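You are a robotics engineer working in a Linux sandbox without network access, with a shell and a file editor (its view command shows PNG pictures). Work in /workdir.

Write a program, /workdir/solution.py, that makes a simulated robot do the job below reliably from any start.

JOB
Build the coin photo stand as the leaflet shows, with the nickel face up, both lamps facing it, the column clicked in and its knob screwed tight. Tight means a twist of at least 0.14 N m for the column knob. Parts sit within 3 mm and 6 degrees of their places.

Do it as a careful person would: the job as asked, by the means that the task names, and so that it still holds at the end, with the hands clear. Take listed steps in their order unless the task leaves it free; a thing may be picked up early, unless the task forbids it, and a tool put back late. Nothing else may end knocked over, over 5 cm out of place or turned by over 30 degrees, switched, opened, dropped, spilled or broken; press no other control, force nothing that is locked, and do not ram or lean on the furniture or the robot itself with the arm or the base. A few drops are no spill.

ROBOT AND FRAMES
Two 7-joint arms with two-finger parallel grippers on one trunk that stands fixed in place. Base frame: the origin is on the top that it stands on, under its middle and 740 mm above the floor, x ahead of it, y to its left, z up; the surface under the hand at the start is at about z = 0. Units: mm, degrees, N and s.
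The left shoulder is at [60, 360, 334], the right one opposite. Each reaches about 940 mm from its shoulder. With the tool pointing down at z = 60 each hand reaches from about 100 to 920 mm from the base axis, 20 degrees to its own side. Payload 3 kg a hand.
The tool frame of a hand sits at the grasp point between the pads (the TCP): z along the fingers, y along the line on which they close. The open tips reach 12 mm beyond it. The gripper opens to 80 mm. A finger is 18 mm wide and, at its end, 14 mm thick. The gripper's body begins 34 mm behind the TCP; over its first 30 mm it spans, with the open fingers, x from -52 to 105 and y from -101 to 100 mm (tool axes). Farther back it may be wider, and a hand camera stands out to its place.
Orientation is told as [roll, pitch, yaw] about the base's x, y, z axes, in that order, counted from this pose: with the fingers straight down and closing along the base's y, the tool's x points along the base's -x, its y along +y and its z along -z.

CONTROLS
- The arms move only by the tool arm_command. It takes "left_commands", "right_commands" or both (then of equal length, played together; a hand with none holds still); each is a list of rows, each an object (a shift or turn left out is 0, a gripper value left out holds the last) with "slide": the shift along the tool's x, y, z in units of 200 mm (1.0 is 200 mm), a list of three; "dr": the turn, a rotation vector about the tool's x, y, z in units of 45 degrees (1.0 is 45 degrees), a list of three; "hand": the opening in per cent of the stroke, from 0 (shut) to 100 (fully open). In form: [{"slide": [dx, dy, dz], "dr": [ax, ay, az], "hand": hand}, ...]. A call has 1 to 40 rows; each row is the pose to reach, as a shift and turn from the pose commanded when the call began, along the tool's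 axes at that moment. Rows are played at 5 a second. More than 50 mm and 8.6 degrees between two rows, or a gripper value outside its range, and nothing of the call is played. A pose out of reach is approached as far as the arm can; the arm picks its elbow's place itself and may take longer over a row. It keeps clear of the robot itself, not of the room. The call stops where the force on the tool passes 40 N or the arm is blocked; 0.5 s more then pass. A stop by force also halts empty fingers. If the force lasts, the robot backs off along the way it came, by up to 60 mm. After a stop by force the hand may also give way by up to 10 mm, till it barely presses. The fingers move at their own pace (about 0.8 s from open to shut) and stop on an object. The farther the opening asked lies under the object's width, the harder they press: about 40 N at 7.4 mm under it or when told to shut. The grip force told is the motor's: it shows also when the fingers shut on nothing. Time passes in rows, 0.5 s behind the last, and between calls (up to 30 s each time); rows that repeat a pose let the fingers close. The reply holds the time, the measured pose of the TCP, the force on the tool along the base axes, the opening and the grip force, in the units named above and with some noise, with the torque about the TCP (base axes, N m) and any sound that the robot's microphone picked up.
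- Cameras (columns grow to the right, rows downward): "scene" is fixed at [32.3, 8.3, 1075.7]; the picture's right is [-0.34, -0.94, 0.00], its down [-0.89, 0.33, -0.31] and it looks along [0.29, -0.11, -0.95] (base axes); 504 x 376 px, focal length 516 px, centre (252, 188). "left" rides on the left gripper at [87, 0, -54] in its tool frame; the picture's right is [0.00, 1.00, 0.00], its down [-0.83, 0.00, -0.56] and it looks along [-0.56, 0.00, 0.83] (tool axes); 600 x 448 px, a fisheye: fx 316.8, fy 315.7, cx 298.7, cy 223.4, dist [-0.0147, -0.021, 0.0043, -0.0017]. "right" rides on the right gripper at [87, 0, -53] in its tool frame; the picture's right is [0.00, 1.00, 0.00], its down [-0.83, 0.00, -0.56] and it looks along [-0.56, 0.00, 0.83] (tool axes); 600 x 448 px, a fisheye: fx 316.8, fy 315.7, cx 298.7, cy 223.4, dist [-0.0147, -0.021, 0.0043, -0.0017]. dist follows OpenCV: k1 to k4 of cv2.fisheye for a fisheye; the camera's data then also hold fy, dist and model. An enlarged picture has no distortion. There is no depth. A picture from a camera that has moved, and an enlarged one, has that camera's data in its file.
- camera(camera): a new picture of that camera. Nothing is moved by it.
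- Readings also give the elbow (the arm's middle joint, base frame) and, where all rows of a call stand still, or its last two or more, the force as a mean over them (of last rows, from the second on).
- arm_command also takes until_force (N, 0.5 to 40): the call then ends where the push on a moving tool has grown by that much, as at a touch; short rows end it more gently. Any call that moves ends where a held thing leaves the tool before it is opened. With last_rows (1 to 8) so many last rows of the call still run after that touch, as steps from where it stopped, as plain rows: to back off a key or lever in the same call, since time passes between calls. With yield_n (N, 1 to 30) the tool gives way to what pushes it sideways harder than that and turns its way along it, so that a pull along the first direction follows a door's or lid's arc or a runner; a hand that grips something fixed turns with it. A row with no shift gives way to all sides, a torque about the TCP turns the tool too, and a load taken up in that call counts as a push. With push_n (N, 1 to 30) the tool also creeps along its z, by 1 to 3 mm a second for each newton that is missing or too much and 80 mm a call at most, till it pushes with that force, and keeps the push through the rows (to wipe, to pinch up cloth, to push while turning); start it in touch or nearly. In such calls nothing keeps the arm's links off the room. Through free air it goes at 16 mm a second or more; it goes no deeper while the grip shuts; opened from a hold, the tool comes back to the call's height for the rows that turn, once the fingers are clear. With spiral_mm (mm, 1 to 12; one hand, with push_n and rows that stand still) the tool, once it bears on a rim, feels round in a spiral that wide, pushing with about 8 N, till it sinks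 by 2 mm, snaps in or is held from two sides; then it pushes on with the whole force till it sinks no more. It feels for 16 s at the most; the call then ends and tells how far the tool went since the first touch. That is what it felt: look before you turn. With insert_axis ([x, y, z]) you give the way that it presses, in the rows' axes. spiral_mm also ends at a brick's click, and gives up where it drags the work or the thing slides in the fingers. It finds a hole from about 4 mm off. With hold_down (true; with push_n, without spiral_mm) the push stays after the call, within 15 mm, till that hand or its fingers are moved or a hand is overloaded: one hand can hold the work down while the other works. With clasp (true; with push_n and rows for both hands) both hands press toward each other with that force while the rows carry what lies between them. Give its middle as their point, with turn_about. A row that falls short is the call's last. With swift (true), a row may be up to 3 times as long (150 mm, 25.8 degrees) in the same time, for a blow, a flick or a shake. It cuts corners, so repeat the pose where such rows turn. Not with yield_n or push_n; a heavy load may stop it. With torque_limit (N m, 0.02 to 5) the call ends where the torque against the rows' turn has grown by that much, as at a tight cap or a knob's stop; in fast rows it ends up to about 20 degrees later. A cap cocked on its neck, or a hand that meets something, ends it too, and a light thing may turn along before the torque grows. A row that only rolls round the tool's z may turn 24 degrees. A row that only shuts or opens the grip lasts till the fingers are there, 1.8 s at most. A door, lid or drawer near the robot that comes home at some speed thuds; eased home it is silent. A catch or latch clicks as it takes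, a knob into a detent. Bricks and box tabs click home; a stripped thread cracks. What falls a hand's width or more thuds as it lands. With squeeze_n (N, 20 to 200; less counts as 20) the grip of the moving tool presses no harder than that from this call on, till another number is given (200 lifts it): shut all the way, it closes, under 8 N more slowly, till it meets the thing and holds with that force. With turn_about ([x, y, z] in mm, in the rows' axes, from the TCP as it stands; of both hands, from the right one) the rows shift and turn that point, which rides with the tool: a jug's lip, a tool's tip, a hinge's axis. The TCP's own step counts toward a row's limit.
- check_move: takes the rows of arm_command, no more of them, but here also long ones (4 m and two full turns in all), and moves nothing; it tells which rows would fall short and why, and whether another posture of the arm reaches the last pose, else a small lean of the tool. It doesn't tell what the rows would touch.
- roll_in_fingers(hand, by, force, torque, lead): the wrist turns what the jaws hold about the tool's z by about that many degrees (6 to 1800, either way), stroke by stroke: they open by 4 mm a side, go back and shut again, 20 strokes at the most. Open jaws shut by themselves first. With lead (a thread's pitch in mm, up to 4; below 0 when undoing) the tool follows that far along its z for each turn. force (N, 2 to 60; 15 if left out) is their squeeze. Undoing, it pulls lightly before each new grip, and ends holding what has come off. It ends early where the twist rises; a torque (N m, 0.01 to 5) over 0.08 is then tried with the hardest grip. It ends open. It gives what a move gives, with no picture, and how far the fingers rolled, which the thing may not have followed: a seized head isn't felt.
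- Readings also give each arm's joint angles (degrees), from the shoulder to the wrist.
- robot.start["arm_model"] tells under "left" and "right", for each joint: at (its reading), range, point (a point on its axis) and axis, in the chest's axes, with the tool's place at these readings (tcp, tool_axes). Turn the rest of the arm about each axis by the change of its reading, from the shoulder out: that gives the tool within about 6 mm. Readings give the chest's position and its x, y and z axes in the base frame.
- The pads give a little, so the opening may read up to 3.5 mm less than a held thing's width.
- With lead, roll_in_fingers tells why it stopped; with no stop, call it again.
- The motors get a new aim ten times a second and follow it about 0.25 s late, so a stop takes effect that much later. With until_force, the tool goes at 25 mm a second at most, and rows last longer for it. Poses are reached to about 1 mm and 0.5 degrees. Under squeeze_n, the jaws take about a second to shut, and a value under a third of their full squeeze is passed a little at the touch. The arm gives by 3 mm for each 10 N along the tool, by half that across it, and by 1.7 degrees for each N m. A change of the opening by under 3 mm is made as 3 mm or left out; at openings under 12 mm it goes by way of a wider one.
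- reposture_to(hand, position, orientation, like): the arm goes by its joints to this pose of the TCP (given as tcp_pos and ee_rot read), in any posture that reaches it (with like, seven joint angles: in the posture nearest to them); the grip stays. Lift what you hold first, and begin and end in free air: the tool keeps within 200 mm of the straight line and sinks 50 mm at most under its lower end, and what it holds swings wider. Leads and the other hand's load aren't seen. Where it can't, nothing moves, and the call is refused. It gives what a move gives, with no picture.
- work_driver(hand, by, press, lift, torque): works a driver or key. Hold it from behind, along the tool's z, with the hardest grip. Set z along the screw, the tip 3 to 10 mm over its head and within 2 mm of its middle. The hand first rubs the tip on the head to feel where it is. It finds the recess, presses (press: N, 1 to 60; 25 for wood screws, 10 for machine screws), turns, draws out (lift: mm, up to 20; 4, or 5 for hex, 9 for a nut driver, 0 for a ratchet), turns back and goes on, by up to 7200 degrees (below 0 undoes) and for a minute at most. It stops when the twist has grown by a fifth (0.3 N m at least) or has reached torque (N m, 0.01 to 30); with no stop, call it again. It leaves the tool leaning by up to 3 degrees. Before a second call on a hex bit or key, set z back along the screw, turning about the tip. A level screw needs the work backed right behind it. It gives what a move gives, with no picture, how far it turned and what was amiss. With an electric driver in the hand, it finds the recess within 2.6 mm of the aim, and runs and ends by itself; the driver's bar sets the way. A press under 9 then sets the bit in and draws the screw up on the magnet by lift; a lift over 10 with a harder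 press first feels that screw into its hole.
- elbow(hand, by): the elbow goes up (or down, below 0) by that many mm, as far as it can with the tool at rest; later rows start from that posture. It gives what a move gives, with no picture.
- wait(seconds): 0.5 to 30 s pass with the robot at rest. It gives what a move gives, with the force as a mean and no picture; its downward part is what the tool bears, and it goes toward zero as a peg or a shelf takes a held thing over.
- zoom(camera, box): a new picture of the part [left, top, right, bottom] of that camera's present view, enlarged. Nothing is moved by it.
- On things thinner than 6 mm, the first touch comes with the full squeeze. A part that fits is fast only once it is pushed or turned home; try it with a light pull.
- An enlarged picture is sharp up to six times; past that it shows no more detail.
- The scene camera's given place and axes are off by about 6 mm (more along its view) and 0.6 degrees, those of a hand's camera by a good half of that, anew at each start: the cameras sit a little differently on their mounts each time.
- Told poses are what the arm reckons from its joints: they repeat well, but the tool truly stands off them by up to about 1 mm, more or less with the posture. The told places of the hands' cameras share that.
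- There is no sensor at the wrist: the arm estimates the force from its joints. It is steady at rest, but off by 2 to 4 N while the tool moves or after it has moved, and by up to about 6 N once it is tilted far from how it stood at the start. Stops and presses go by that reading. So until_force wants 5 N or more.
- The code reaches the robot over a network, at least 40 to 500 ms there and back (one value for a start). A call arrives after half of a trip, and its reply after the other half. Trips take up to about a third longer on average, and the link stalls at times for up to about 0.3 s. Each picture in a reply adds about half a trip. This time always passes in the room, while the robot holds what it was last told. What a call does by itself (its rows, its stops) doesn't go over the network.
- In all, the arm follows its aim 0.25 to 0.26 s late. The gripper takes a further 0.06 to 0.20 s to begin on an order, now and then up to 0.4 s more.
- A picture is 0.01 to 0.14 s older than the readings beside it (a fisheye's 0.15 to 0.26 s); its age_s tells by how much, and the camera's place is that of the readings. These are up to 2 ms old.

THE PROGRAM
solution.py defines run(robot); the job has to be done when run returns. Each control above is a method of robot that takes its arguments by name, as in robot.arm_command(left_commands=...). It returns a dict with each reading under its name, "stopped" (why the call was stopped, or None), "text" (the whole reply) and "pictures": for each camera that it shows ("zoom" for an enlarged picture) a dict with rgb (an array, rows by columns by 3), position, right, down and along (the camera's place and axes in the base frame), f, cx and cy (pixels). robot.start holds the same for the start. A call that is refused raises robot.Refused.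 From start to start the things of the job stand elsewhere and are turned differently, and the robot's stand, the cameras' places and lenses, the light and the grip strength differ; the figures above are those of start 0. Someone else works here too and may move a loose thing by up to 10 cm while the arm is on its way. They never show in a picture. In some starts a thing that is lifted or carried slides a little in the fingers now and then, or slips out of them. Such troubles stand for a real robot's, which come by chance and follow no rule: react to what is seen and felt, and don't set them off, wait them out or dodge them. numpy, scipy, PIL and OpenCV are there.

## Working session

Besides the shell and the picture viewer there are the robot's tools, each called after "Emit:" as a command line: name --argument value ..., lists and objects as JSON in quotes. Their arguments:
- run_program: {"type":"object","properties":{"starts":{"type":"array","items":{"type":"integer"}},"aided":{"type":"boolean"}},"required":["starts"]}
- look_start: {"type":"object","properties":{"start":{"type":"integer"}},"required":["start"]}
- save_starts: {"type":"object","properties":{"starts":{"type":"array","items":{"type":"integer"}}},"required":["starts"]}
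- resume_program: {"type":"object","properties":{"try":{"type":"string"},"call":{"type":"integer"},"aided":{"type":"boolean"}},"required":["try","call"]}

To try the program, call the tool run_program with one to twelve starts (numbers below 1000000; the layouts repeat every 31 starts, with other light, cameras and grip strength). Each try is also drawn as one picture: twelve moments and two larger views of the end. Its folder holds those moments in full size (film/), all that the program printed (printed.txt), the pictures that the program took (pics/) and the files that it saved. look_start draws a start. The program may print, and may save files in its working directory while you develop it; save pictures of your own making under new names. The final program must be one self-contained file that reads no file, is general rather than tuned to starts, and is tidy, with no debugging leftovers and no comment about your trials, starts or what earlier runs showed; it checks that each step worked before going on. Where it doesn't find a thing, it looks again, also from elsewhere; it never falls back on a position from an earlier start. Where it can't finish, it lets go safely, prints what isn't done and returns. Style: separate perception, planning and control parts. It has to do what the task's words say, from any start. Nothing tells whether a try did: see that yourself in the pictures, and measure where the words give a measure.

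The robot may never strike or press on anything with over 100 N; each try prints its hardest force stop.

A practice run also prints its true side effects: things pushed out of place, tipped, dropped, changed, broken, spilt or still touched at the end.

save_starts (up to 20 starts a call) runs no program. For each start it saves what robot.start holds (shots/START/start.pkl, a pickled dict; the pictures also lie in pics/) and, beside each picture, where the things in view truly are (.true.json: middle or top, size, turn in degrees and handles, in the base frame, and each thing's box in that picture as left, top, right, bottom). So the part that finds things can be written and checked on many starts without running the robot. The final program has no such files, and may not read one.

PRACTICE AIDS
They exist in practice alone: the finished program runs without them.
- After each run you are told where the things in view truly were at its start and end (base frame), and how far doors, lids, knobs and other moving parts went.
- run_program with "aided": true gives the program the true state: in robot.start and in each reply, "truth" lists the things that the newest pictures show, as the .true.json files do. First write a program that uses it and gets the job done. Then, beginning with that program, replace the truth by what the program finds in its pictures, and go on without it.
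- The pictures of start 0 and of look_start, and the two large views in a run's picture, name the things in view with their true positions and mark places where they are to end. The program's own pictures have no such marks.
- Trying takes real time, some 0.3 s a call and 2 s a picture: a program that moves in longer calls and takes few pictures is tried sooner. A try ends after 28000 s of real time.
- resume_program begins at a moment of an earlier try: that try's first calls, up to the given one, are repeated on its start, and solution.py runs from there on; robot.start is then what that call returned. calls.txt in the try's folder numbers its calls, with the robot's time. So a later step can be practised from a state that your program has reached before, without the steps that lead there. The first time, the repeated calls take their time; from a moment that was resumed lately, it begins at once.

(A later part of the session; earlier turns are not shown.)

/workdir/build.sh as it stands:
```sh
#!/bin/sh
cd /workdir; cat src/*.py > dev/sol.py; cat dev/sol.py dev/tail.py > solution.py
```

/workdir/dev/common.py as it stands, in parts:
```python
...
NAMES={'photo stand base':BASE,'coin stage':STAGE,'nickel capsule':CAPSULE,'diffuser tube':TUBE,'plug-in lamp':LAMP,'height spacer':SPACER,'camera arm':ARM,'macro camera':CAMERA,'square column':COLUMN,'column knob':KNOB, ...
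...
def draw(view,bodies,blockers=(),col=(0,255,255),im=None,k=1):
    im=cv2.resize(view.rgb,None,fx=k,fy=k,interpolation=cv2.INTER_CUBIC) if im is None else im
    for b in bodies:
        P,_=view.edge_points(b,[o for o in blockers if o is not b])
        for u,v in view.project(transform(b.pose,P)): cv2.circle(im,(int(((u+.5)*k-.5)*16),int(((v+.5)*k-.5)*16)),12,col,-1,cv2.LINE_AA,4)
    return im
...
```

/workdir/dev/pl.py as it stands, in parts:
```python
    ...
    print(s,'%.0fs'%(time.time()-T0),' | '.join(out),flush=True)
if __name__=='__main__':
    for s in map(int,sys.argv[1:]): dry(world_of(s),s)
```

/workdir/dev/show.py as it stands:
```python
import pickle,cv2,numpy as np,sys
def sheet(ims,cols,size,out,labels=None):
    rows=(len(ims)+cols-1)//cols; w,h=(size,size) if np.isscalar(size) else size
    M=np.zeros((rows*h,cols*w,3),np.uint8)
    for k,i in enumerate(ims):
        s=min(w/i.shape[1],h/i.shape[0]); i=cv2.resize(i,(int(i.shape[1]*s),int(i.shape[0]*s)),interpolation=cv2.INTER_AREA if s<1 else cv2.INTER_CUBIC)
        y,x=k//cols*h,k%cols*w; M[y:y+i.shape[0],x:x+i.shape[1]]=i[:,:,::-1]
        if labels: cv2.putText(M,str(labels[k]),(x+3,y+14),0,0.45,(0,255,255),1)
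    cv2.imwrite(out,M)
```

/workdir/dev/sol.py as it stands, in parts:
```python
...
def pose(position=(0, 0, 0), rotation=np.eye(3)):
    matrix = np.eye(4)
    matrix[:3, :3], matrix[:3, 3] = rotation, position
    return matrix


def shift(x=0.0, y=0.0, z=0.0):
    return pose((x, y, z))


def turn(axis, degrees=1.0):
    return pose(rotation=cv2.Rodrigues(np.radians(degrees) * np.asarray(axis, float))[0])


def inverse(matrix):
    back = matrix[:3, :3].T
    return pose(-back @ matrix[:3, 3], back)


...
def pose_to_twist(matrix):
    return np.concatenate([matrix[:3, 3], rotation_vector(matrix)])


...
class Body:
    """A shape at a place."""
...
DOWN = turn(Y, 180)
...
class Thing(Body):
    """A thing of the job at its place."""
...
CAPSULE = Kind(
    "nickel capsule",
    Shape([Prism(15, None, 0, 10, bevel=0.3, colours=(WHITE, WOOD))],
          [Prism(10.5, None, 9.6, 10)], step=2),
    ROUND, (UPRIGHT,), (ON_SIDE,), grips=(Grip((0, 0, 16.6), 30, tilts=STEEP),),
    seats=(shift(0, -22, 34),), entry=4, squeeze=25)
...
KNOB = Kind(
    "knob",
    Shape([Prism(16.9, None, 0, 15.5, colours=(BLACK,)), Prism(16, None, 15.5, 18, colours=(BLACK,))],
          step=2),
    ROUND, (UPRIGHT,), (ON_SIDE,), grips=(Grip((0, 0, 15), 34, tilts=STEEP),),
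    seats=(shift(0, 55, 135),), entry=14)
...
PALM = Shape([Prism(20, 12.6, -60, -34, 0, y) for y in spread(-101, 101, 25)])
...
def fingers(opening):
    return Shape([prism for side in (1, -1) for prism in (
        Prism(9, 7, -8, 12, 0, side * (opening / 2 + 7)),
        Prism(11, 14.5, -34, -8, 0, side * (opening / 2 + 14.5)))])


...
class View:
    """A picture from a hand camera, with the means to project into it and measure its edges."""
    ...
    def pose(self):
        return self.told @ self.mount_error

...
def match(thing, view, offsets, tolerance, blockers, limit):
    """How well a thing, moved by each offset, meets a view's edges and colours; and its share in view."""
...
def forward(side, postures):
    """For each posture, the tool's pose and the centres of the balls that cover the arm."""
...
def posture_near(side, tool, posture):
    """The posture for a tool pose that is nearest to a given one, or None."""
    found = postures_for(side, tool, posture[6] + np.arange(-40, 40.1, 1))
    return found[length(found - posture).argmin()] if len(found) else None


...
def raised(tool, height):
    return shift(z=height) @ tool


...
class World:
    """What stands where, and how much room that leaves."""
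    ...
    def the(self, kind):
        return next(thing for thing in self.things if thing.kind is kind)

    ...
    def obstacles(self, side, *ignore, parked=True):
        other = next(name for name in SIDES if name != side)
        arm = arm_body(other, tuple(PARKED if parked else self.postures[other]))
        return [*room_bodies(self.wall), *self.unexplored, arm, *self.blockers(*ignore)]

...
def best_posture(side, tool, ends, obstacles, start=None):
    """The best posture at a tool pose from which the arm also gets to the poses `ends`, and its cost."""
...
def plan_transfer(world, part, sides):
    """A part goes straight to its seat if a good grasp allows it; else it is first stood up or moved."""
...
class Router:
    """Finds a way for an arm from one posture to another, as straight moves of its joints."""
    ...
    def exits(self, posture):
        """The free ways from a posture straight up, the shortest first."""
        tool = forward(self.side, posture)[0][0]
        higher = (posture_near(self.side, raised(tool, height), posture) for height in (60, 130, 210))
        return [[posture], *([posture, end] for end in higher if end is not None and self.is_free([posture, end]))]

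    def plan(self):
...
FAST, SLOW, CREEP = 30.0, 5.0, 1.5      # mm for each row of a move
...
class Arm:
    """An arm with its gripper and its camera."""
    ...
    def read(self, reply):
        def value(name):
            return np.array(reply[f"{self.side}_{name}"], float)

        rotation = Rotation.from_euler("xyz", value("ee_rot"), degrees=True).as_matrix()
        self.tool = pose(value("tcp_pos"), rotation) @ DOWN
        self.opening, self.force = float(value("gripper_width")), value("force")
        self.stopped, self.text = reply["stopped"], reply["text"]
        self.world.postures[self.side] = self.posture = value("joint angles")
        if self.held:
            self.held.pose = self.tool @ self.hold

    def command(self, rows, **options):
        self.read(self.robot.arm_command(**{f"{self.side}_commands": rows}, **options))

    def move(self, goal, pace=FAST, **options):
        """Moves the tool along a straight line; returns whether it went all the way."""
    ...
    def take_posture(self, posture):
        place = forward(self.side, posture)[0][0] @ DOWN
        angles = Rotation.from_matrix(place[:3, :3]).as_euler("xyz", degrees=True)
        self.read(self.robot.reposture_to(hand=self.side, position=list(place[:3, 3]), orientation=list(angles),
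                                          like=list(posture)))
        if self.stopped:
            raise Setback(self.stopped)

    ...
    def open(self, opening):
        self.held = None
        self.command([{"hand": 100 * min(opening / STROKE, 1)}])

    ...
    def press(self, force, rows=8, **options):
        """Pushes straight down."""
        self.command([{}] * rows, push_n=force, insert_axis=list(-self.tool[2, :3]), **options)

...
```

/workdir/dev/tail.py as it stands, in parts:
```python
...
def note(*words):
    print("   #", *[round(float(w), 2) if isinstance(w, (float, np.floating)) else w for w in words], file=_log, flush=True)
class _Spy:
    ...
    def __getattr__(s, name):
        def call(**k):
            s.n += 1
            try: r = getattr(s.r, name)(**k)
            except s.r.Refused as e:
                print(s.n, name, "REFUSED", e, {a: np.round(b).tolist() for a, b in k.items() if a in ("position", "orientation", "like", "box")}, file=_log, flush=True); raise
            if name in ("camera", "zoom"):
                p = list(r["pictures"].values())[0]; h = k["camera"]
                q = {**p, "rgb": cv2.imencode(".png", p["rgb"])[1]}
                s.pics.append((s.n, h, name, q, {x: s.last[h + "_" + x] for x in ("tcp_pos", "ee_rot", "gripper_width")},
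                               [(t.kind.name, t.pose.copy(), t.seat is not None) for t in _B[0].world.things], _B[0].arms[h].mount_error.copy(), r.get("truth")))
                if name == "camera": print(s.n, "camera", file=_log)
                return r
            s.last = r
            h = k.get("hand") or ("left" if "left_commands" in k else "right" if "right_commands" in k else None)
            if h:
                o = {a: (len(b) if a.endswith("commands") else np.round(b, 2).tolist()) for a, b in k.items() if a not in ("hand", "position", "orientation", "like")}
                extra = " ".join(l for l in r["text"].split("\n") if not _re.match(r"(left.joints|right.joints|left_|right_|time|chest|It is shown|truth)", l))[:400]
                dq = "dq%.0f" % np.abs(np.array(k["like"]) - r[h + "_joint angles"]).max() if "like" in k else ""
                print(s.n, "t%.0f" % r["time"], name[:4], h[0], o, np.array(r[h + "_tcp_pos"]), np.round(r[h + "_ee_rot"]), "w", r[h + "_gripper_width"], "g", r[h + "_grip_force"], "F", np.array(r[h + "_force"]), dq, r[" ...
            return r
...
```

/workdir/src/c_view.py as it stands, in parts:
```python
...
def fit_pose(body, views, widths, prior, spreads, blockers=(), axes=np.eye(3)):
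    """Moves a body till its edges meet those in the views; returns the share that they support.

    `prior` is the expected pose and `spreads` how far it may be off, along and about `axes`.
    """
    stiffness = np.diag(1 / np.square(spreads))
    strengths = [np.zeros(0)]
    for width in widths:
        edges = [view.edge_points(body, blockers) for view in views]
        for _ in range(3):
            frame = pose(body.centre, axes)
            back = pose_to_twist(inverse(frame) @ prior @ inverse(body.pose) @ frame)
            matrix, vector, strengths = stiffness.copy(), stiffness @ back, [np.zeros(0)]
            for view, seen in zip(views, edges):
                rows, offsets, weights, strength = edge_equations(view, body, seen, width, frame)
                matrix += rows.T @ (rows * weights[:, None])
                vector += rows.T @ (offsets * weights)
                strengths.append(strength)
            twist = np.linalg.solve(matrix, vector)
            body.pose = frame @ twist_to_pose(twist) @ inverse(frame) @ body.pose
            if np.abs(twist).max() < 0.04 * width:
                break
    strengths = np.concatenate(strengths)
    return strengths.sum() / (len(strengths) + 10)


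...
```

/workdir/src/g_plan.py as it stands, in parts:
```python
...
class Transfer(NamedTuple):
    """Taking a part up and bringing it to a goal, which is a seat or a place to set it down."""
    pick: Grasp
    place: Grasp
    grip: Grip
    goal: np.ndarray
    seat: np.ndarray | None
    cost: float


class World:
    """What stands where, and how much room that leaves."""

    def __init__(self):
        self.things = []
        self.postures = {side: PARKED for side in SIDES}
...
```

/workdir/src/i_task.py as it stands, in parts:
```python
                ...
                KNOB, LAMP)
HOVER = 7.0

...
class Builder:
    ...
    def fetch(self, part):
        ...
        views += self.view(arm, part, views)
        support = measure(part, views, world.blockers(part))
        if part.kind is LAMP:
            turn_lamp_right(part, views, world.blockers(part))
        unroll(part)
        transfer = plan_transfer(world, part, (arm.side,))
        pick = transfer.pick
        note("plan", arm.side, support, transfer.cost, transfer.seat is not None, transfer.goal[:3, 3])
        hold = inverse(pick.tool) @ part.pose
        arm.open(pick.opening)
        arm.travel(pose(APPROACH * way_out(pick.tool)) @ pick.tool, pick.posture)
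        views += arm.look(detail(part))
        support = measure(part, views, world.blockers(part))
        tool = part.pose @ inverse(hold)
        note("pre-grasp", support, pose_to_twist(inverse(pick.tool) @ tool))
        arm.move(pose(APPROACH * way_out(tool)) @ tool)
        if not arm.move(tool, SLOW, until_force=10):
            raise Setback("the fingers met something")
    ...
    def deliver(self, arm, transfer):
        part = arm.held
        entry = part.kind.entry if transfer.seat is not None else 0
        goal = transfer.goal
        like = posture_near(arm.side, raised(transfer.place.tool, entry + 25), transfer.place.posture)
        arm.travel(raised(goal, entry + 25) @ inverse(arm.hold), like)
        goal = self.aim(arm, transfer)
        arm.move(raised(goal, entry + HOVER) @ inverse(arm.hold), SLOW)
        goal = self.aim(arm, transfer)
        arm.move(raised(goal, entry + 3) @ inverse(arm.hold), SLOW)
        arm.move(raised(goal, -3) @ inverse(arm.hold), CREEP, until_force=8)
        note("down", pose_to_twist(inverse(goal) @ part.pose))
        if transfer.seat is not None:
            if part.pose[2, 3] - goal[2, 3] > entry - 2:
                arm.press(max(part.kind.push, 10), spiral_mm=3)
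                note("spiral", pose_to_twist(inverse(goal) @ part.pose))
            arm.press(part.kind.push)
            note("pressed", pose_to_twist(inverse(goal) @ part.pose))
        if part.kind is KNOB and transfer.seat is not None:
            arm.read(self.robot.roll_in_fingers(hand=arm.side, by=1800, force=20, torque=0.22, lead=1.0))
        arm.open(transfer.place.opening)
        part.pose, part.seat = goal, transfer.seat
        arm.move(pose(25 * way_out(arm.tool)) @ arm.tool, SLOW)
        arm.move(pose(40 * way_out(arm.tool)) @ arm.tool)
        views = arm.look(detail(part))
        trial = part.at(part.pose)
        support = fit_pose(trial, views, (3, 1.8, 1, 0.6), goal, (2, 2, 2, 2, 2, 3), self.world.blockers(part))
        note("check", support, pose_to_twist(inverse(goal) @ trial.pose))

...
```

```bash
cd /workdir/dev && cat > vw.py <<'E'
from common import *
K={k.name:k for k in NAMES.values()}
def rundir(r): return glob.glob(f'/workdir/runs/{r}*')[0] if '_' not in r else f'/workdir/runs/{r}'
def load(r): return pickle.load(open(rundir(r)+'/pics.pkl','rb'))
def toolof(d): return pose(d['tcp_pos'],Rotation.from_euler('xyz',d['ee_rot'],degrees=True).as_matrix())@DOWN
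def view_of(e):
    n,h,name,q,d,things,E,truth=e; T=toolof(d)
    v=View({**q,'rgb':cv2.imdecode(q['rgb'],-1)},E,[Body(fingers(d['gripper_width']),T),Body(PALM,T)]); v.tool=T; v.n=n; v.hand=h
    return v,[Thing(K[k],p) for k,p,s in things]
if __name__=='__main__':
    P={e[0]:e for e in load(sys.argv[1])}; ims=[]; raw='raw' in sys.argv
    for n in [int(a) for a in sys.argv[2:] if a.isdigit()]:
        v,th=view_of(P[n]); im=v.rgb.copy() if raw else draw(v,th,th)
        if im.shape[0]!=600: im=np.pad(im,((0,600-im.shape[0]),(0,0),(0,0)))
        cv2.putText(im,str(n),(5,20),0,.7,(255,255,0),2); ims.append(im)
    sheet(ims,min(3,len(ims)),(600,600) if len(ims)<4 else (500,500),'m.png')
E
python vw.py 013 109 110 111 119 120 103 2>&1 | tail -3; grep -n "^113" /workdir/runs/013_start8/log.txt
```

```text
    v,th=view_of(P[n]); im=v.rgb.copy() if raw else draw(v,th,th)
                 ~^^^
KeyError: 103
89:113 t162 arm_ r {'right_commands': 9, 'until_force': 8} [319.5  89.1  41.2] [ 0. -1. 95.] w 46.5 g 28.6 F [ 1.2 -2.5 -1.4]  stopped in row 9 (right hand): the force on the tool changed by as much as was asked; the commanded pose now lies on the row's line, as far along as the tool got stopped in row 9 (right hand): the force on the tool changed by as much as was asked; the commanded pose now lies on the row's line, as far along as the tool got
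```

```bash
cd /workdir/dev && python vw.py 013 105 109 110 111 119 120
```

```text
(no output)
```

View /workdir/dev/m.png

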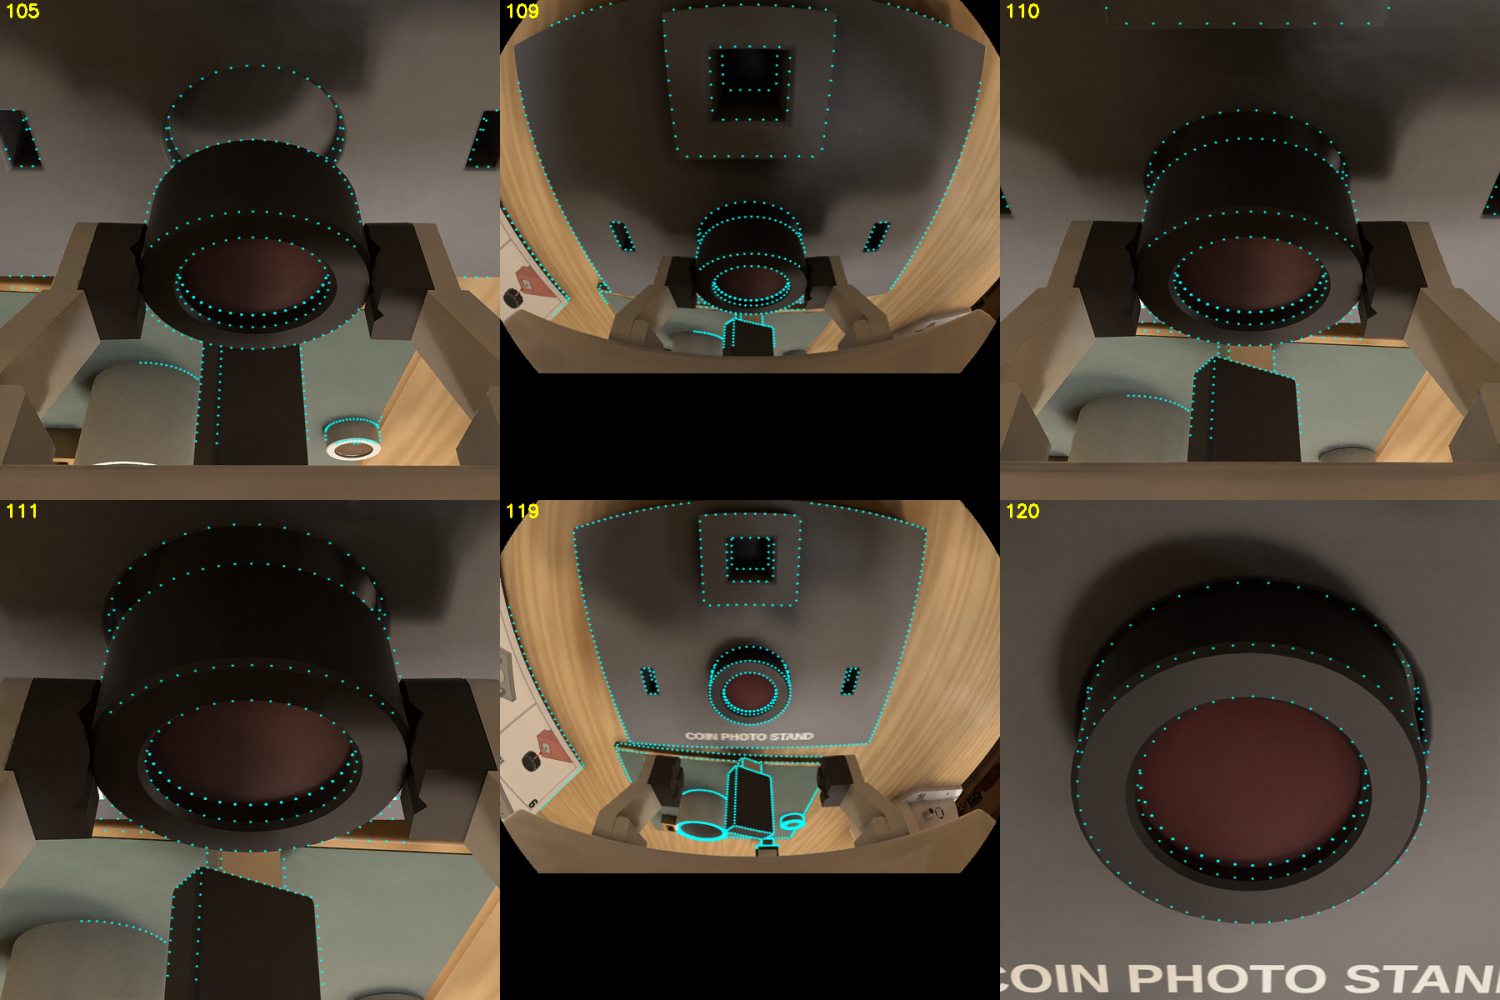

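```bash
cd /workdir/dev && cat >> vw.py <<'E'
def world_at_end(r):
    th,wall,post=pickle.load(open(rundir(r)+'/world.pkl','rb')); w=World(); w.unexplored=[]; w.wall=wall; w.postures=post
    for k,p,s in th:
        t=Thing(K[k],p); t.seat=None if s is None else min(t.kind.seats,key=lambda x:np.abs(x-s).sum()); w.things.append(t)
    return w
E
cat > t1.py <<'E'
from vw import *
w=world_at_end('013'); c=w.the(CAPSULE); q=w.postures['right']; T=forward('right',q)[0][0]; print(q,T[:3,3],c.pose[:3,3])
hold=inverse(T)@c.pose; p=c.pose.copy(); c.pose=shift(z=-61)@p
tr=plan_transfer(w,c,('right',)); print(tr.pick.posture,tr.place.posture,tr.place.tool)
g=posture_near('right',raised(tr.place.tool,29),tr.place.posture); print(g)
R=Router('right',q,g,28.4,Body(c.shape,hold),w.obstacles('right',c,parked=False)); print(R.room_at_ends); print(R.plan())
for e in R.ends:
    print([ (len(x)) for x in R.exits(e)])
E
python t1.py
```

```text
[  55.1   47.2   23.6   89.6  -23.2   48.2 -122.4] [244.97 313.68  86.19] [243.29 314.12  68.91]
[  44.27   60.29   38.1    85.8   -44.5    49.72 -112.  ] [ 46.07  26.38  12.24 132.06 -13.95  22.79  20.  ] [[ -0.64  -0.77  -0.   319.05]
 [ -0.77   0.64  -0.    89.71]
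 [  0.     0.    -1.    50.76]
 [  0.     0.     0.     1.  ]]
[ 45.55  22.03  13.27 133.   -11.2   26.03  18.  ]
[11.51 24.28]
[array([  55.1,   47.2,   23.6,   89.6,  -23.2,   48.2, -122.4]), array([ 42.92,  13.72,  16.68, 133.61,  -6.98,  33.53,  15.  ]), array([ 45.55,  22.03,  13.27, 133.  , -11.2 ,  26.03,  18.  ])]
[1, 2, 2, 2]
[1, 2, 2, 2]
```

```bash
cd /workdir && python - <<'E'
p='/workdir/src/g_plan.py'; s=open(p).read()
s=s.replace("""    grip: Grip
    goal: np.ndarray
""","""    grip: Grip
    goal: np.ndarray
""")
s=s.replace("""    seat: np.ndarray | None
    cost: float

""","""    seat: np.ndarray | None
    cost: float

    @property
    def hold(self):
        \"\"\"The part's pose in the tool frame.\"\"\"
        return inverse(self.place.tool) @ self.goal

""",1)
open(p,'w').write(s)
p='/workdir/src/c_view.py'; s=open(p).read()
s=s.replace("""    stiffness = np.diag(1 / np.square(spreads))
    strengths = [np.zeros(0)]
""","""    stiffness = np.diag(1 / np.square(spreads))
    if body.kind.round:
        stiffness[3:, 3:] += 100 * np.outer(prior[:3, 2] @ axes, prior[:3, 2] @ axes)
    strengths = [np.zeros(0)]
""")
open(p,'w').write(s)
p='/workdir/src/i_task.py'; s=open(p).read()
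s=s.replace("""        hold = inverse(pick.tool) @ part.pose
""","""        hold = transfer.hold
        part.pose = pick.tool @ hold
""")
s=s.replace("""        arm.move(raised(goal, entry + 3) @ inverse(arm.hold), SLOW)
        arm.move(raised(goal, -3) @ inverse(arm.hold), CREEP, until_force=8)
        note("down", pose_to_twist(inverse(goal) @ part.pose))
        if transfer.seat is not None:
            if part.pose[2, 3] - goal[2, 3] > entry - 2:
                arm.press(max(part.kind.push, 10), spiral_mm=3)
                note("spiral", pose_to_twist(inverse(goal) @ part.pose))
            arm.press(part.kind.push)
""","""        for height in (5, 3, 1):
            arm.move(raised(goal, entry + height) @ inverse(arm.hold), SLOW)
            note("near", pose_to_twist(inverse(goal) @ part.pose))
        if arm.move(raised(goal, max(entry - 12, -3)) @ inverse(arm.hold), CREEP, until_force=8) and entry > 9:
            arm.move(raised(goal, -3) @ inverse(arm.hold), 3, until_force=8)
        note("down", pose_to_twist(inverse(goal) @ part.pose))
        if transfer.seat is not None:
            if part.pose[2, 3] - goal[2, 3] > 1.2 and part.kind is not KNOB:
                arm.press(max(part.kind.push, 12), spiral_mm=2.5)
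                note("spiral", pose_to_twist(inverse(goal) @ part.pose))
            arm.press(part.kind.push)
""")
s=s.replace("HOVER = 7.0","HOVER = 8.0")
open(p,'w').write(s)
p='/workdir/dev/tail.py'; s=open(p).read()
s=s.replace('''extra = " ".join(l for l in r["text"].split("\\n") if not _re.match(r"(left.joints|right.joints|left_|right_|time|chest|It is shown|truth)", l))[:400]''','''extra = " ".join(l for l in r["text"].split("\\n") if not _re.match(r"(left.joints|right.joints|left_|right_|time|chest|It is shown|truth|stopped in row.*changed by as much)", l))[:600]''')
s=s.replace('''r["stopped"] or ""''','''"STOP" if r["stopped"] else ""''')
s=s.replace('''"F", np.array(r[h + "_force"]),''','''"F", np.array(r[h + "_force"]), "M", np.array(r[h + "_torque"]),''')
s=s.replace('''if a not in ("hand", "position", "orientation", "like")}''','''if a not in ("hand", "position", "orientation", "like", "insert_axis")}
                o = " ".join("%s=%s" % (a[-8:], b) for a, b in o.items())''')
s=s.replace('''                if name == "camera": print(s.n, "camera", file=_log)''','''                if name == "camera": print(s.n, "camera", file=_log); _dump(s) if s.n % 5 == 0 else 0''').replace('; _dump(s) if s.n % 5 == 0 else 0','')
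open(p,'w').write(s)
E
./build.sh; cat > dev/lg.sh <<'E'
#!/bin/bash
# lg.sh RUN [from-pattern] : compact log without travel lines
d=$(ls -d /workdir/runs/$1* | head -1)
grep -v "camera$" $d/log.txt | grep -v " repo .* dq[0-9]*  *$" | sed -e 's/  */ /g' -e 's/\[ /[/g' -e 's/ \]/]/g' -e 's/commands=/n/' | cut -c1-${W:-330}
E
chmod +x dev/lg.sh
```

```text
(no output)
```

Emit:
run_program --starts '[8]'

```text
start 8: the program ran to its end; ended at 784 s after 535 calls; force stops 0; side effects: none; picture: runs/014_start8/film.png
truly, at the start (base frame, mm): photo stand base middle [320.0, 67.0, 20.0], turned -175.0 degrees; coin stage middle [236.0, 221.0, 18.0], turned 59.0 degrees; nickel capsule middle [243.0, 315.0, 13.0], turned 45.0 degrees; diffuser tube middle [356.0, 277.0, 28.0], turned -169.0 degrees; plug-in lamp middle [261.0, 419.0, 36.0], turned 3.0 degrees; plug-in lamp middle [310.0, 192.0, 44.0], turned 154.0 degrees; height spacer middle [160.0, -81.0, 38.0], turned 180.0 degrees; camera arm middle [318.0, -130.0, 18.0], turned 177.0 degrees; macro camera middle [349.0, -308.0, 49.0], turned 60.0 degrees; square column middle [405.0, -155.0, 80.0], turned -90.0 degrees; column knob middle [242.0, -308.0, 18.0], turned -14.0 degrees; photo stand leaflet middle [628.0, 51.0, 133.0], turned -83.0 degrees; stage parts board middle [335.0, 295.0, 11.0], turned -90.0 degrees; camera parts board middle [335.0, -220.0, 14.0], turned -90.0 degrees
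truly, at the end (base frame, mm): photo stand base middle [320.0, 68.0, 20.0], turned -175.0 degrees; coin stage middle [318.0, 89.0, 28.0], turned 79.0 degrees; nickel capsule middle [318.0, 90.0, 39.0], turned -56.0 degrees; diffuser tube middle [318.0, 90.0, 44.0], turned 120.0 degrees; plug-in lamp middle [252.0, 84.0, 46.0], turned 93.0 degrees; plug-in lamp middle [384.0, 95.0, 46.0], turned -86.0 degrees; height spacer middle [324.0, 13.0, 78.0], turned -175.0 degrees; camera arm middle [321.0, 53.0, 124.0], turned -176.0 degrees; macro camera middle [318.0, 89.0, 127.0], turned 34.0 degrees; square column middle [324.0, 13.0, 78.0], turned 4.0 degrees; column knob middle [324.0, 13.0, 148.0], turned 75.0 degrees
```

```bash
cd /workdir && dev/lg.sh 014 | grep -E "#|push_n|roll|STOP|REFUSED|squeeze" | cut -c1-420
```

```text
 # calibrated [1.78 0.96 -6.21 -0.04 -0.78 -0.4] [-1.41 -1.36 -10.96 -0.25 -0.08 -0.03]
 # == coin stage
 # plan right 0.79 3.02 True [318.61 89.14 18.56]
 # pre-grasp 0.8 [-0. 0.02 -0.06 -0. -0.01 -0.]
 # base 0.71 [0. -0.19 0.11 0.07 0. 0.09]
 # held 0.75 [-0. -0.33 0.1 0.35 1.07 0.]
 # base 0.76 [0.04 0.01 -0.2 0.06 0.02 -0.01]
 # held 0.76 [0.15 0.04 -0.16 0.1 0.12 -0.]
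 # near [-0.19 -0.06 11.19 0.09 -0.05 0.25]
 # near [0.3 0.82 9.39 0.09 -0.05 -0.25]
 # near [0.41 -0.24 6.69 0.09 -0.05 -0.25]
116 t172 arm_ r n7 il_force=8 [318.4 89.5 38.4] [0. -1. -144.] w 46.9 g 30.0 F [0.2 -2. -0.5] M [0.05 0.03 0.17] STOP 
 # down [-0.52 -0.43 0.6 -0.41 0.15 0.25]
117 t175 arm_ r n8 push_n=8.0 [318.7 89.5 38.3] [0. -0. -144.] w 46.9 g 30.2 F [-0.2 -6.1 8.5] M [0.11 0.1 0.12] 
 # pressed [-0.83 -0.26 0.5 -0.41 0.35 0.15]
 # check 0.8 [-0.77 -0.49 0.68 0.29 -0.71 0.]
 # == nickel capsule
 # plan right 0.88 4.58 True [318.52 89.38 34.43]
 # pre-grasp 0.86 [-0.01 -0.09 0.11 -0. 0. -0.]
 # base 0.74 [-0.26 -0.16 0.19 0. -0.03 0.01]
 # held 0.75 [-1.9 -0.1 1.23 -0.25 0.36 -0.]
 # base 0.77 [-0.22 0.13 0.18 -0.02 -0.04 0.01]
 # held 0.78 [-0.39 -0.25 0.1 0.04 -0.67 0.]
 # near [0.36 -0.13 9.83 -0.29 0.16 -0.15]
 # near [-0.25 0.6 6.43 0.2 0.06 0.35]
 # near [-0.23 0.04 5.53 0.21 0.06 -0.15]
 # down [0.92 0.08 -1.16 -0.29 0.06 -0.15]
162 t230 arm_ r n8 push_n=8.0 [319.3 88.3 51.8] [-1. 0. 110.] w 28.4 g 23.2 F [1.5 -2.5 8.1] M [0.25 0.23 0.07] 
 # pressed [1.31 -0.4 -1.36 -0.39 -0.04 -0.15]
 # check 0.84 [-0.2 0.08 -0.42 0.19 0.56 0.]
 # == diffuser tube
 # plan right 0.91 1.13 True [319.02 89.44 24.81]
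 # pre-grasp 0.9 [-0.02 -0.04 0.02 -0. -0.01 -0.]
 # base 0.75 [0.3 0.12 -0.26 0.02 0. -0.12]
 # held 0.75 [-0.42 -0.4 0.57 -0.01 0.51 -0.]
 # base 0.72 [-0.01 -0.01 -0.08 0.01 0.02 -0.01]
 # held 0.76 [-0.1 -0.04 -0.17 -0.01 -0.05 0.]
 # near [0.54 -0.28 18.94 -0.06 0.25 -0.13]
 # near [-0.23 0.64 17.04 -0.06 0.25 -0.23]
 # near [-0. -0.58 14.84 0.34 -0.15 0.27]
202 t276 arm_ r n2 il_force=8 [318.6 89.1 53.4] [-1. -0. 50.] w 55.8 g 18.4 F [0. -0.2 0.1] M [-0.02 0.08 0.21] STOP 
 # down [0.24 -0.32 -0.56 -0.36 -0.05 -0.13]
203 t278 arm_ r n8 push_n=8.0 [318.9 90.2 53.6] [-0. -0. 50.] w 55.8 g 18.4 F [0. -0.5 10.] M [-0.23 -0.04 0.02] 
 # pressed [1.38 0.26 -0.36 -0.16 -0.25 -0.13]
 # check 0.9 [0.86 0.21 -0.67 0.03 0.14 0.]
 # == lamp
 # plan right 0.75 1.06 True [384.51 94.96 10.39]
 # pre-grasp 0.72 [-0.19 -0.09 -0.08 -0. -0.02 -0.33]
 # base 0.7 [-0.41 -0.1 -0. 0.04 0. -0.01]
 # held 0.56 [1.01 0.03 9.67 -0.34 -1.16 -0.01]
 # base 0.72 [0.05 0.1 0. 0.03 0.01 -0.05]
 # held 0.63 [0.09 -0.19 0.19 -0.04 -0.03 0.]
 # near [-0.12 -0.44 19.22 0.12 0.07 0.12]
 # near [0.18 0.53 16.42 0.12 0.07 0.12]
 # near [-0.26 0.07 15.32 0.12 0.07 0.12]
246 t327 arm_ r n2 il_force=8 [385.7 95.4 77.1] [-0. 1. 5.] w 35.3 g 28.2 F [0.1 -2.2 1.3] M [0.19 0.15 -0.04] STOP 
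 # down [0.05 -0.46 -0.08 0.12 -0.03 0.12]
247 t330 arm_ r n8 push_n=30 [385.7 95.2 77.] [-0. 1. 5.] w 35.3 g 28.7 F [-7.9 -13.1 29.5] M [0.09 0.41 0.12] 
 # pressed [0.09 -0.68 -0.18 -0.08 -0.23 0.02]
 # check 0.69 [-0.22 2.62 -1.4 2.61 0.28 -0.23]
 # == lamp
 # plan right 0.73 6.42 True [253.37 83.73 10.49]
 # pre-grasp 0.73 [-0.05 -0.15 -0.19 0.12 -0. -0.46]
 # base 0.76 [0.47 0.19 -0.19 -0.03 0.03 -0.02]
 # held 0.74 [-0.75 0.02 0.43 0.14 0.02 -0.21]
 # base 0.74 [-0.16 0.04 0.01 -0. 0.04 0.05]
 # held 0.8 [-0.43 -0.36 0.03 0.03 0.16 -0.09]
 # near [0.73 -0.3 19.14 -0.01 -0.24 -0.19]
 # near [0.76 0.1 16.94 -0.01 -0.24 -0.19]
 # near [-0.54 0.06 15.34 -0.01 0.34 0.26]
295 t391 arm_ r n9 il_force=8 [252.9 83.5 79.1] [0. 14. 5.] w 36.0 g 29.8 F [1.4 -4.3 -1.] M [0.22 0.35 -0.3] STOP 
 # down [0.22 0.91 11.24 -0.01 0.25 0.28]
296 t409 arm_ r n8 push_n=30 piral_mm=2.5 [251.6 83. 66.] [0. 15. 5.] w 36.0 g 29.5 F [2.6 -1.6 6.1] M [0.45 0.06 -0.14] the right tool went since the first touch: [-1.0, -1.0, -0.7]
 # spiral [0.3 -0.54 -1.87 -0.11 0.54 -0.39]
297 t411 arm_ r n8 push_n=30 [253. 83.6 62.5] [0. 15. 4.] w 36.0 g 29.3 F [2.8 -1.9 17.] M [0.21 0.03 -0.1] 
 # pressed [0.11 0.6 -5.37 -0.41 0.25 -1.42]
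 # check 0.77 [0.24 0.13 -1.08 -0.72 -0.04 -1.09]
 # == column
 # plan left 0.65 1.39 True [325.39 12.34 6.42]
 # pre-grasp 0.66 [0.07 0.22 0.05 0.04 -0. 0.57]
 # base 0.65 [0.07 0. 0.04 0.05 -0.03 -0.05]
 # held 0.56 [1.64 0.78 0.12 0.03 -0.45 -0.09]
 # base 0.66 [0.08 -0.11 0.19 0.05 -0.02 -0.02]
 # held 0.61 [0.31 -0.09 -0.41 -0.03 -0.16 -0.]
 # near [0.38 0.57 39.06 0.07 -0.01 -0.07]
 # near [-0.88 -0.11 37.16 0.07 -0.01 -0.07]
 # near [0.72 -0.24 34.76 0.07 -0.01 -0.07]
341 t465 arm_ l n9 il_force=8 [327. 12.3 123.1] [-0. 1. 5.] w 20.1 g 30.1 F [0.6 0.4 -0.1] M [0.22 0.05 0.07] STOP 
 # down [-0.25 -0.63 0.75 -0.33 -0.01 -0.07]
342 t467 arm_ l n8 push_n=30 [326.8 12.3 121.1] [-0. 0. 5.] w 20.1 g 30.1 F [-7.6 9.7 29.5] M [0.28 -0.01 0.21] heard: snap
 # pressed [-0.24 -0.61 -1.25 -0.33 -0.11 0.03]
 # check 0.63 [-2.61 0.31 -1.25 0.16 1.33 0.04]
 # == spacer
 # plan left 0.63 6.32 True [325.17 12.58 40.75]
 # pre-grasp 0.64 [-0.21 0.3 -0.08 -0.06 -0.01 0.38]
 # base 0.6 [0.02 0.22 0.49 0.03 0.03 0.1]
 # held 0.78 [-1.73 1.11 1.3 0.55 0.47 -0.24]
 # base 0.61 [0.19 -0.01 -0.1 0.04 0. 0.05]
 # held 0.78 [0.12 -0.11 0.15 0.1 -0.07 -0.15]
 # near [-0.17 -0.67 100.83 0.01 -0.11 -0.12]
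 # near [-0.53 0.19 99.22 -0.08 0.29 -0.09]
 # near [1.02 -0.86 97.02 0.01 -0.11 -0.12]
387 t526 arm_ l n29 il_force=8 [325.6 12.2 131.6] [0. 15. 5.] w 31.4 g 30.5 F [4.2 -0.5 0.7] M [0.09 -0.24 -0.04] STOP 
 # down [0.64 0.05 11.62 0.01 0.49 0.08]
388 t546 arm_ l n8 push_n=12 piral_mm=2.5 [325. 12.9 117.] [0. 15. 5.] w 31.4 g 30.3 F [2.1 -1. 11.4] M [0.09 0.09 0.1] the left tool went since the first touch: [-0.6, 0.9, -0.3]
 # spiral [-0.31 0.74 -2.98 -0.08 0.79 0.31]
389 t548 arm_ l n8 push_n=8.0 [325. 12.9 116.9] [0. 15. 5.] w 31.4 g 29.6 F [2.7 1.7 9.3] M [0.06 0.1 0.05] 
 # pressed [-0.31 0.87 -3.07 0.01 0.79 0.29]
 # check 0.7 [-0.41 0.59 -1.88 -0.1 0.12 0.16]
 # == camera arm
 # plan left 0.73 1.97 True [321.61 52.65 116.01]
 # pre-grasp 0.7 [0.03 0.15 0.14 -0. 0.02 0.01]
 # base 0.56 [-0. -0.41 -0.45 -0.02 -0.05 -0.42]
 # held 0.7 [-0.21 0.5 0.75 0.24 -0.12 -0.04]
 # base 0.6 [-0.16 0.19 0.08 -0.03 -0.04 0.02]
 # held 0.71 [-0.4 0.38 -0.18 0.07 0.03 -0.03]
 # near [-0.76 -0.06 26.19 -0.08 0.09 -0.01]
 # near [0.4 0.28 24.24 0.02 -0.41 -0.01]
 # near [0.43 0.26 21.85 0.02 0.19 -0.01]
 # down [-0.04 0.6 -1.25 0.03 -0.11 0.39]
435 t600 arm_ l n8 push_n=8.0 [322.9 30.4 130.2] [0. -0. -85.] w 43.6 g 29.6 F [3.3 -5.9 5.7] M [0.16 0.2 0.01] 
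 # pressed [-0.04 0.6 -1.35 0.03 -0.11 0.39]
 # check 0.77 [0.25 1.31 -2.03 2.25 -0.51 -0.37]
 # == knob
 # plan left 0.56 3.81 True [325.04 13.01 135.8]
 # pre-grasp 0.59 [0.13 0.15 0.08 0. -0. -0.]
 # base 0.58 [0.67 0.13 -0.11 0.01 0.02 -0.01]
 # held 0.71 [-0.08 0.79 0.69 0.2 -0.47 -0.]
 # base 0.59 [0.08 -0.06 0. 0.01 0.03 -0.]
 # held 0.69 [0.39 -0.13 -0.44 0.02 0.13 0.]
 # near [-0.49 -0.67 19.01 0.03 0.24 -0.07]
 # near [0.84 0.36 16.72 0.03 0.24 -0.07]
 # near [-0.91 -0.17 15.21 -0.07 -0.26 0.43]
481 t653 arm_ l n9 il_force=8 [325.1 12.5 156.7] [-0. 0. 20.] w 32.3 g 30.3 F [0.4 0.1 0.5] M [0.06 -0.01 0.12] STOP 
 # down [0.12 -0.27 5.81 -0.07 -0.26 -0.07]
482 t655 arm_ l n8 push_n=8.0 [325.2 12.4 156.7] [-0. 0. 20.] w 32.3 g 30.2 F [-1.8 2.6 8.4] M [0.07 0.02 0.14] 
 # pressed [0.18 -0.39 5.81 -0.07 -0.26 -0.07]
483 t722 roll l by=1800 force=20 torque=0.22 lead=1.0 [324.7 12.2 153.9] [0. -0. 119.] w 50.5 g 0.0 F [0.9 -0.4 0.9] M [0.08 0.01 0.01] fingers rolled: 1160.0 strokes: 7
 # check 0.69 [-0.7 -1.19 3.94 1.06 -0.2 0.]
 # plan left 0.62 2.11 True [318.03 89.45 90.36]
 # pre-grasp 0.59 [0.15 0.33 -0.01 0. -0. -0.]
 # base 0.68 [0.05 -0.36 0.06 0.03 -0.03 -0.02]
 # held 0.7 [-0.15 0.81 0.32 0.39 -0.23 -0.]
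 # base 0.69 [-0.26 0.3 0.2 0. -0.02 0.01]
 # held 0.69 [0.1 0.1 -0.3 0.05 0.76 0.01]
 # near [-0.61 -0.33 50.3 -0.05 0.51 -0.06]
 # near [0.78 -0.05 47.4 0.05 -0.29 0.34]
 # near [0.22 -0.17 46.09 -0.05 0.21 -0.16]
 # down [0.47 -0.2 -2.81 0.05 0.11 -0.06]
526 t772 arm_ l n8 push_n=8.0 [317.9 89.7 150.9] [1. -1. -85.] w 39.6 g 29.6 F [2.3 1.6 8.5] M [0. 0.08 0.05] 
 # pressed [0.52 0.33 -3.9 0.15 -0.09 -0.06]
 # check 0.67 [2.22 0.01 -4.46 -0.08 -2.2 0.]
 # real time 1299.6 cpu 59.65
```

View /workdir/runs/014_start8/film.png

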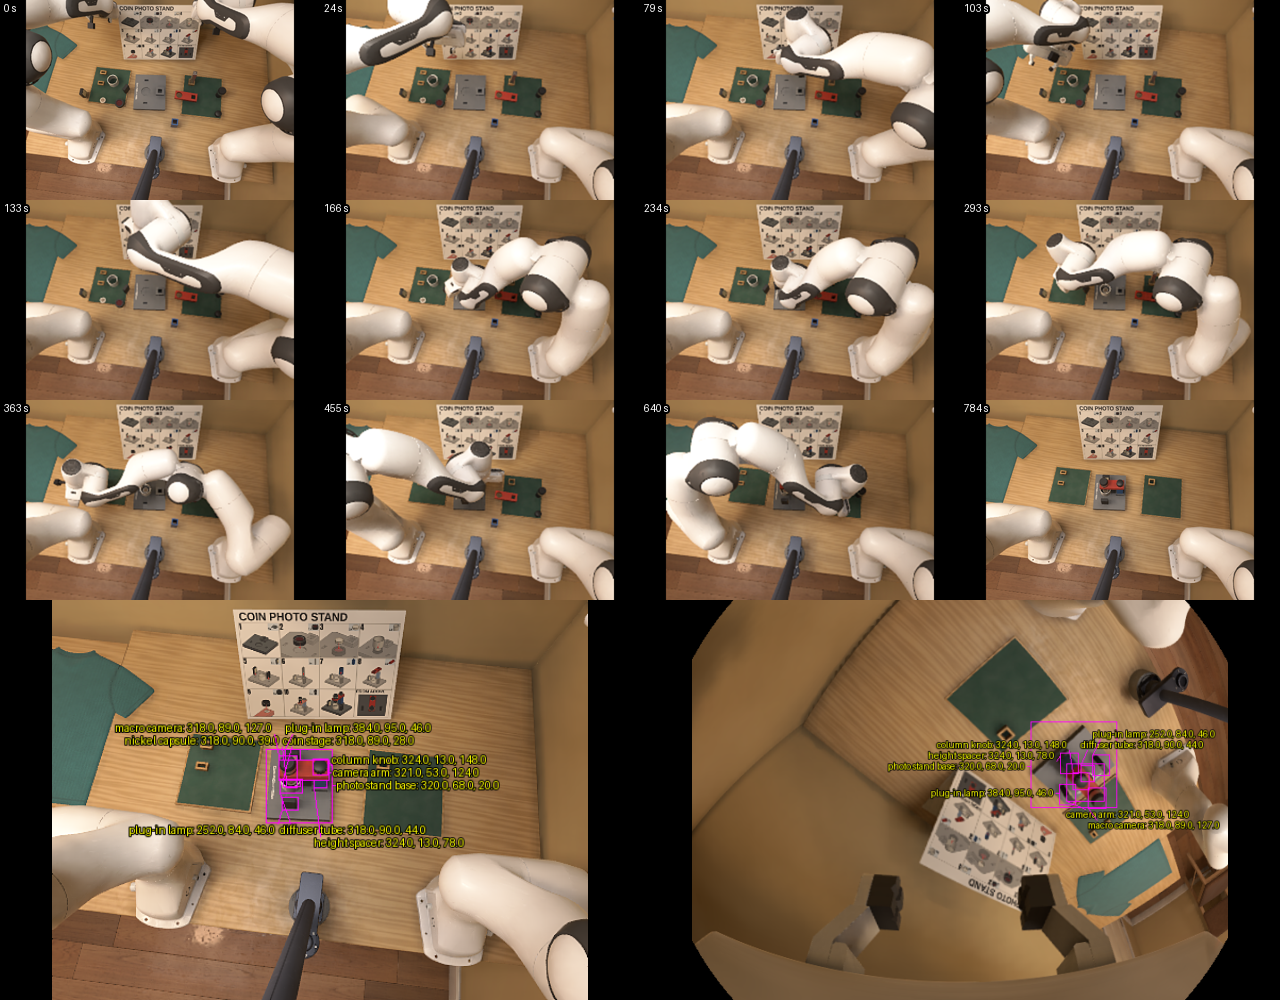

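```bash
cd /workdir && cat dev/sol.py > solution.py && cat >> solution.py <<'E'
def run(robot):
    np.set_printoptions(suppress=True,precision=2,linewidth=200)
    f=open('log.txt','w')
    w=World(); w.unexplored=[]; a=Arm(robot,'left',w)
    a.move(raised(a.tool,50)); T=shift(400,150,260)@turn(Z,-40)@DOWN; a.take_posture(best_posture('left',T,[],w.obstacles('left'))[0])
    T0=a.tool; cum=np.zeros(6)
    def st(tw,n=1,rep=0,**k):
        nonlocal cum
        tw=np.array(tw,float); cum+=tw
        a.command([{'slide':list(tw[:3]*min(i+1,n)/n/200),'dr':list(tw[3:]*min(i+1,n)/n/45)} for i in range(n+rep)],**k)
        print(tw,n,rep,'err',pose_to_twist(inverse(T0)@a.tool)-cum,'F',a.force,file=f,flush=True)
    def wt():
        a.read(robot.wait(seconds=.6)); print('   wait err',pose_to_twist(inverse(T0)@a.tool)-cum,file=f)
    for i in range(3): st([0]*6)
    wt()
    for i in range(6): st([.3,0,0,0,0,0])
    for i in range(6): st([-.3,0,0,0,0,0])
    for i in range(4): st([0,.3,0,0,0,0])
    for i in range(4): st([0,0,0,0,.15,0])
    for i in range(5): st([0,0,2,0,0,0])
    wt()
    for i in range(3): st([0,0,2,0,0,0],1,3)
    for i in range(3): st([0,0,10,0,0,0],6); wt()
    for i in range(3): st([0,0,10,0,0,0],6,until_force=8)
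    for i in range(3): st([0,0,-10,0,0,0],6)
E
```

```text
(no output)
```

Emit:
run_program --starts '[8]'

```text
start 8: the program ran to its end; ended at 54 s after 47 calls; force stops 0; side effects: none; picture: runs/015_start8/film.png
truly, at the start (base frame, mm): photo stand base middle [320.0, 67.0, 20.0], turned -175.0 degrees; coin stage middle [236.0, 221.0, 18.0], turned 59.0 degrees; nickel capsule middle [243.0, 315.0, 13.0], turned 45.0 degrees; diffuser tube middle [356.0, 277.0, 28.0], turned -169.0 degrees; plug-in lamp middle [261.0, 419.0, 36.0], turned 3.0 degrees; plug-in lamp middle [310.0, 192.0, 44.0], turned 154.0 degrees; height spacer middle [160.0, -81.0, 38.0], turned 180.0 degrees; camera arm middle [318.0, -130.0, 18.0], turned 177.0 degrees; macro camera middle [349.0, -308.0, 49.0], turned 60.0 degrees; square column middle [405.0, -155.0, 80.0], turned -90.0 degrees; column knob middle [242.0, -308.0, 18.0], turned -14.0 degrees; photo stand leaflet middle [628.0, 51.0, 133.0], turned -83.0 degrees; stage parts board middle [335.0, 295.0, 11.0], turned -90.0 degrees; camera parts board middle [335.0, -220.0, 14.0], turned -90.0 degrees
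truly, at the end (base frame, mm): photo stand base middle [320.0, 67.0, 20.0], turned -175.0 degrees; coin stage middle [236.0, 221.0, 18.0], turned 59.0 degrees; nickel capsule middle [243.0, 315.0, 13.0], turned 45.0 degrees; diffuser tube middle [356.0, 277.0, 28.0], turned -169.0 degrees; plug-in lamp middle [261.0, 419.0, 36.0], turned 3.0 degrees; plug-in lamp middle [310.0, 192.0, 44.0], turned 154.0 degrees; height spacer middle [160.0, -81.0, 38.0], turned 180.0 degrees; camera arm middle [318.0, -130.0, 18.0], turned 177.0 degrees; macro camera middle [349.0, -308.0, 49.0], turned 60.0 degrees; square column middle [405.0, -155.0, 80.0], turned -90.0 degrees; column knob middle [242.0, -308.0, 18.0], turned -14.0 degrees; stage parts board middle [335.0, 295.0, 11.0], turned -90.0 degrees; photo stand leaflet middle [628.0, 51.0, 133.0], turned -83.0 degrees; camera parts board middle [335.0, -220.0, 14.0], turned -90.0 degrees
```

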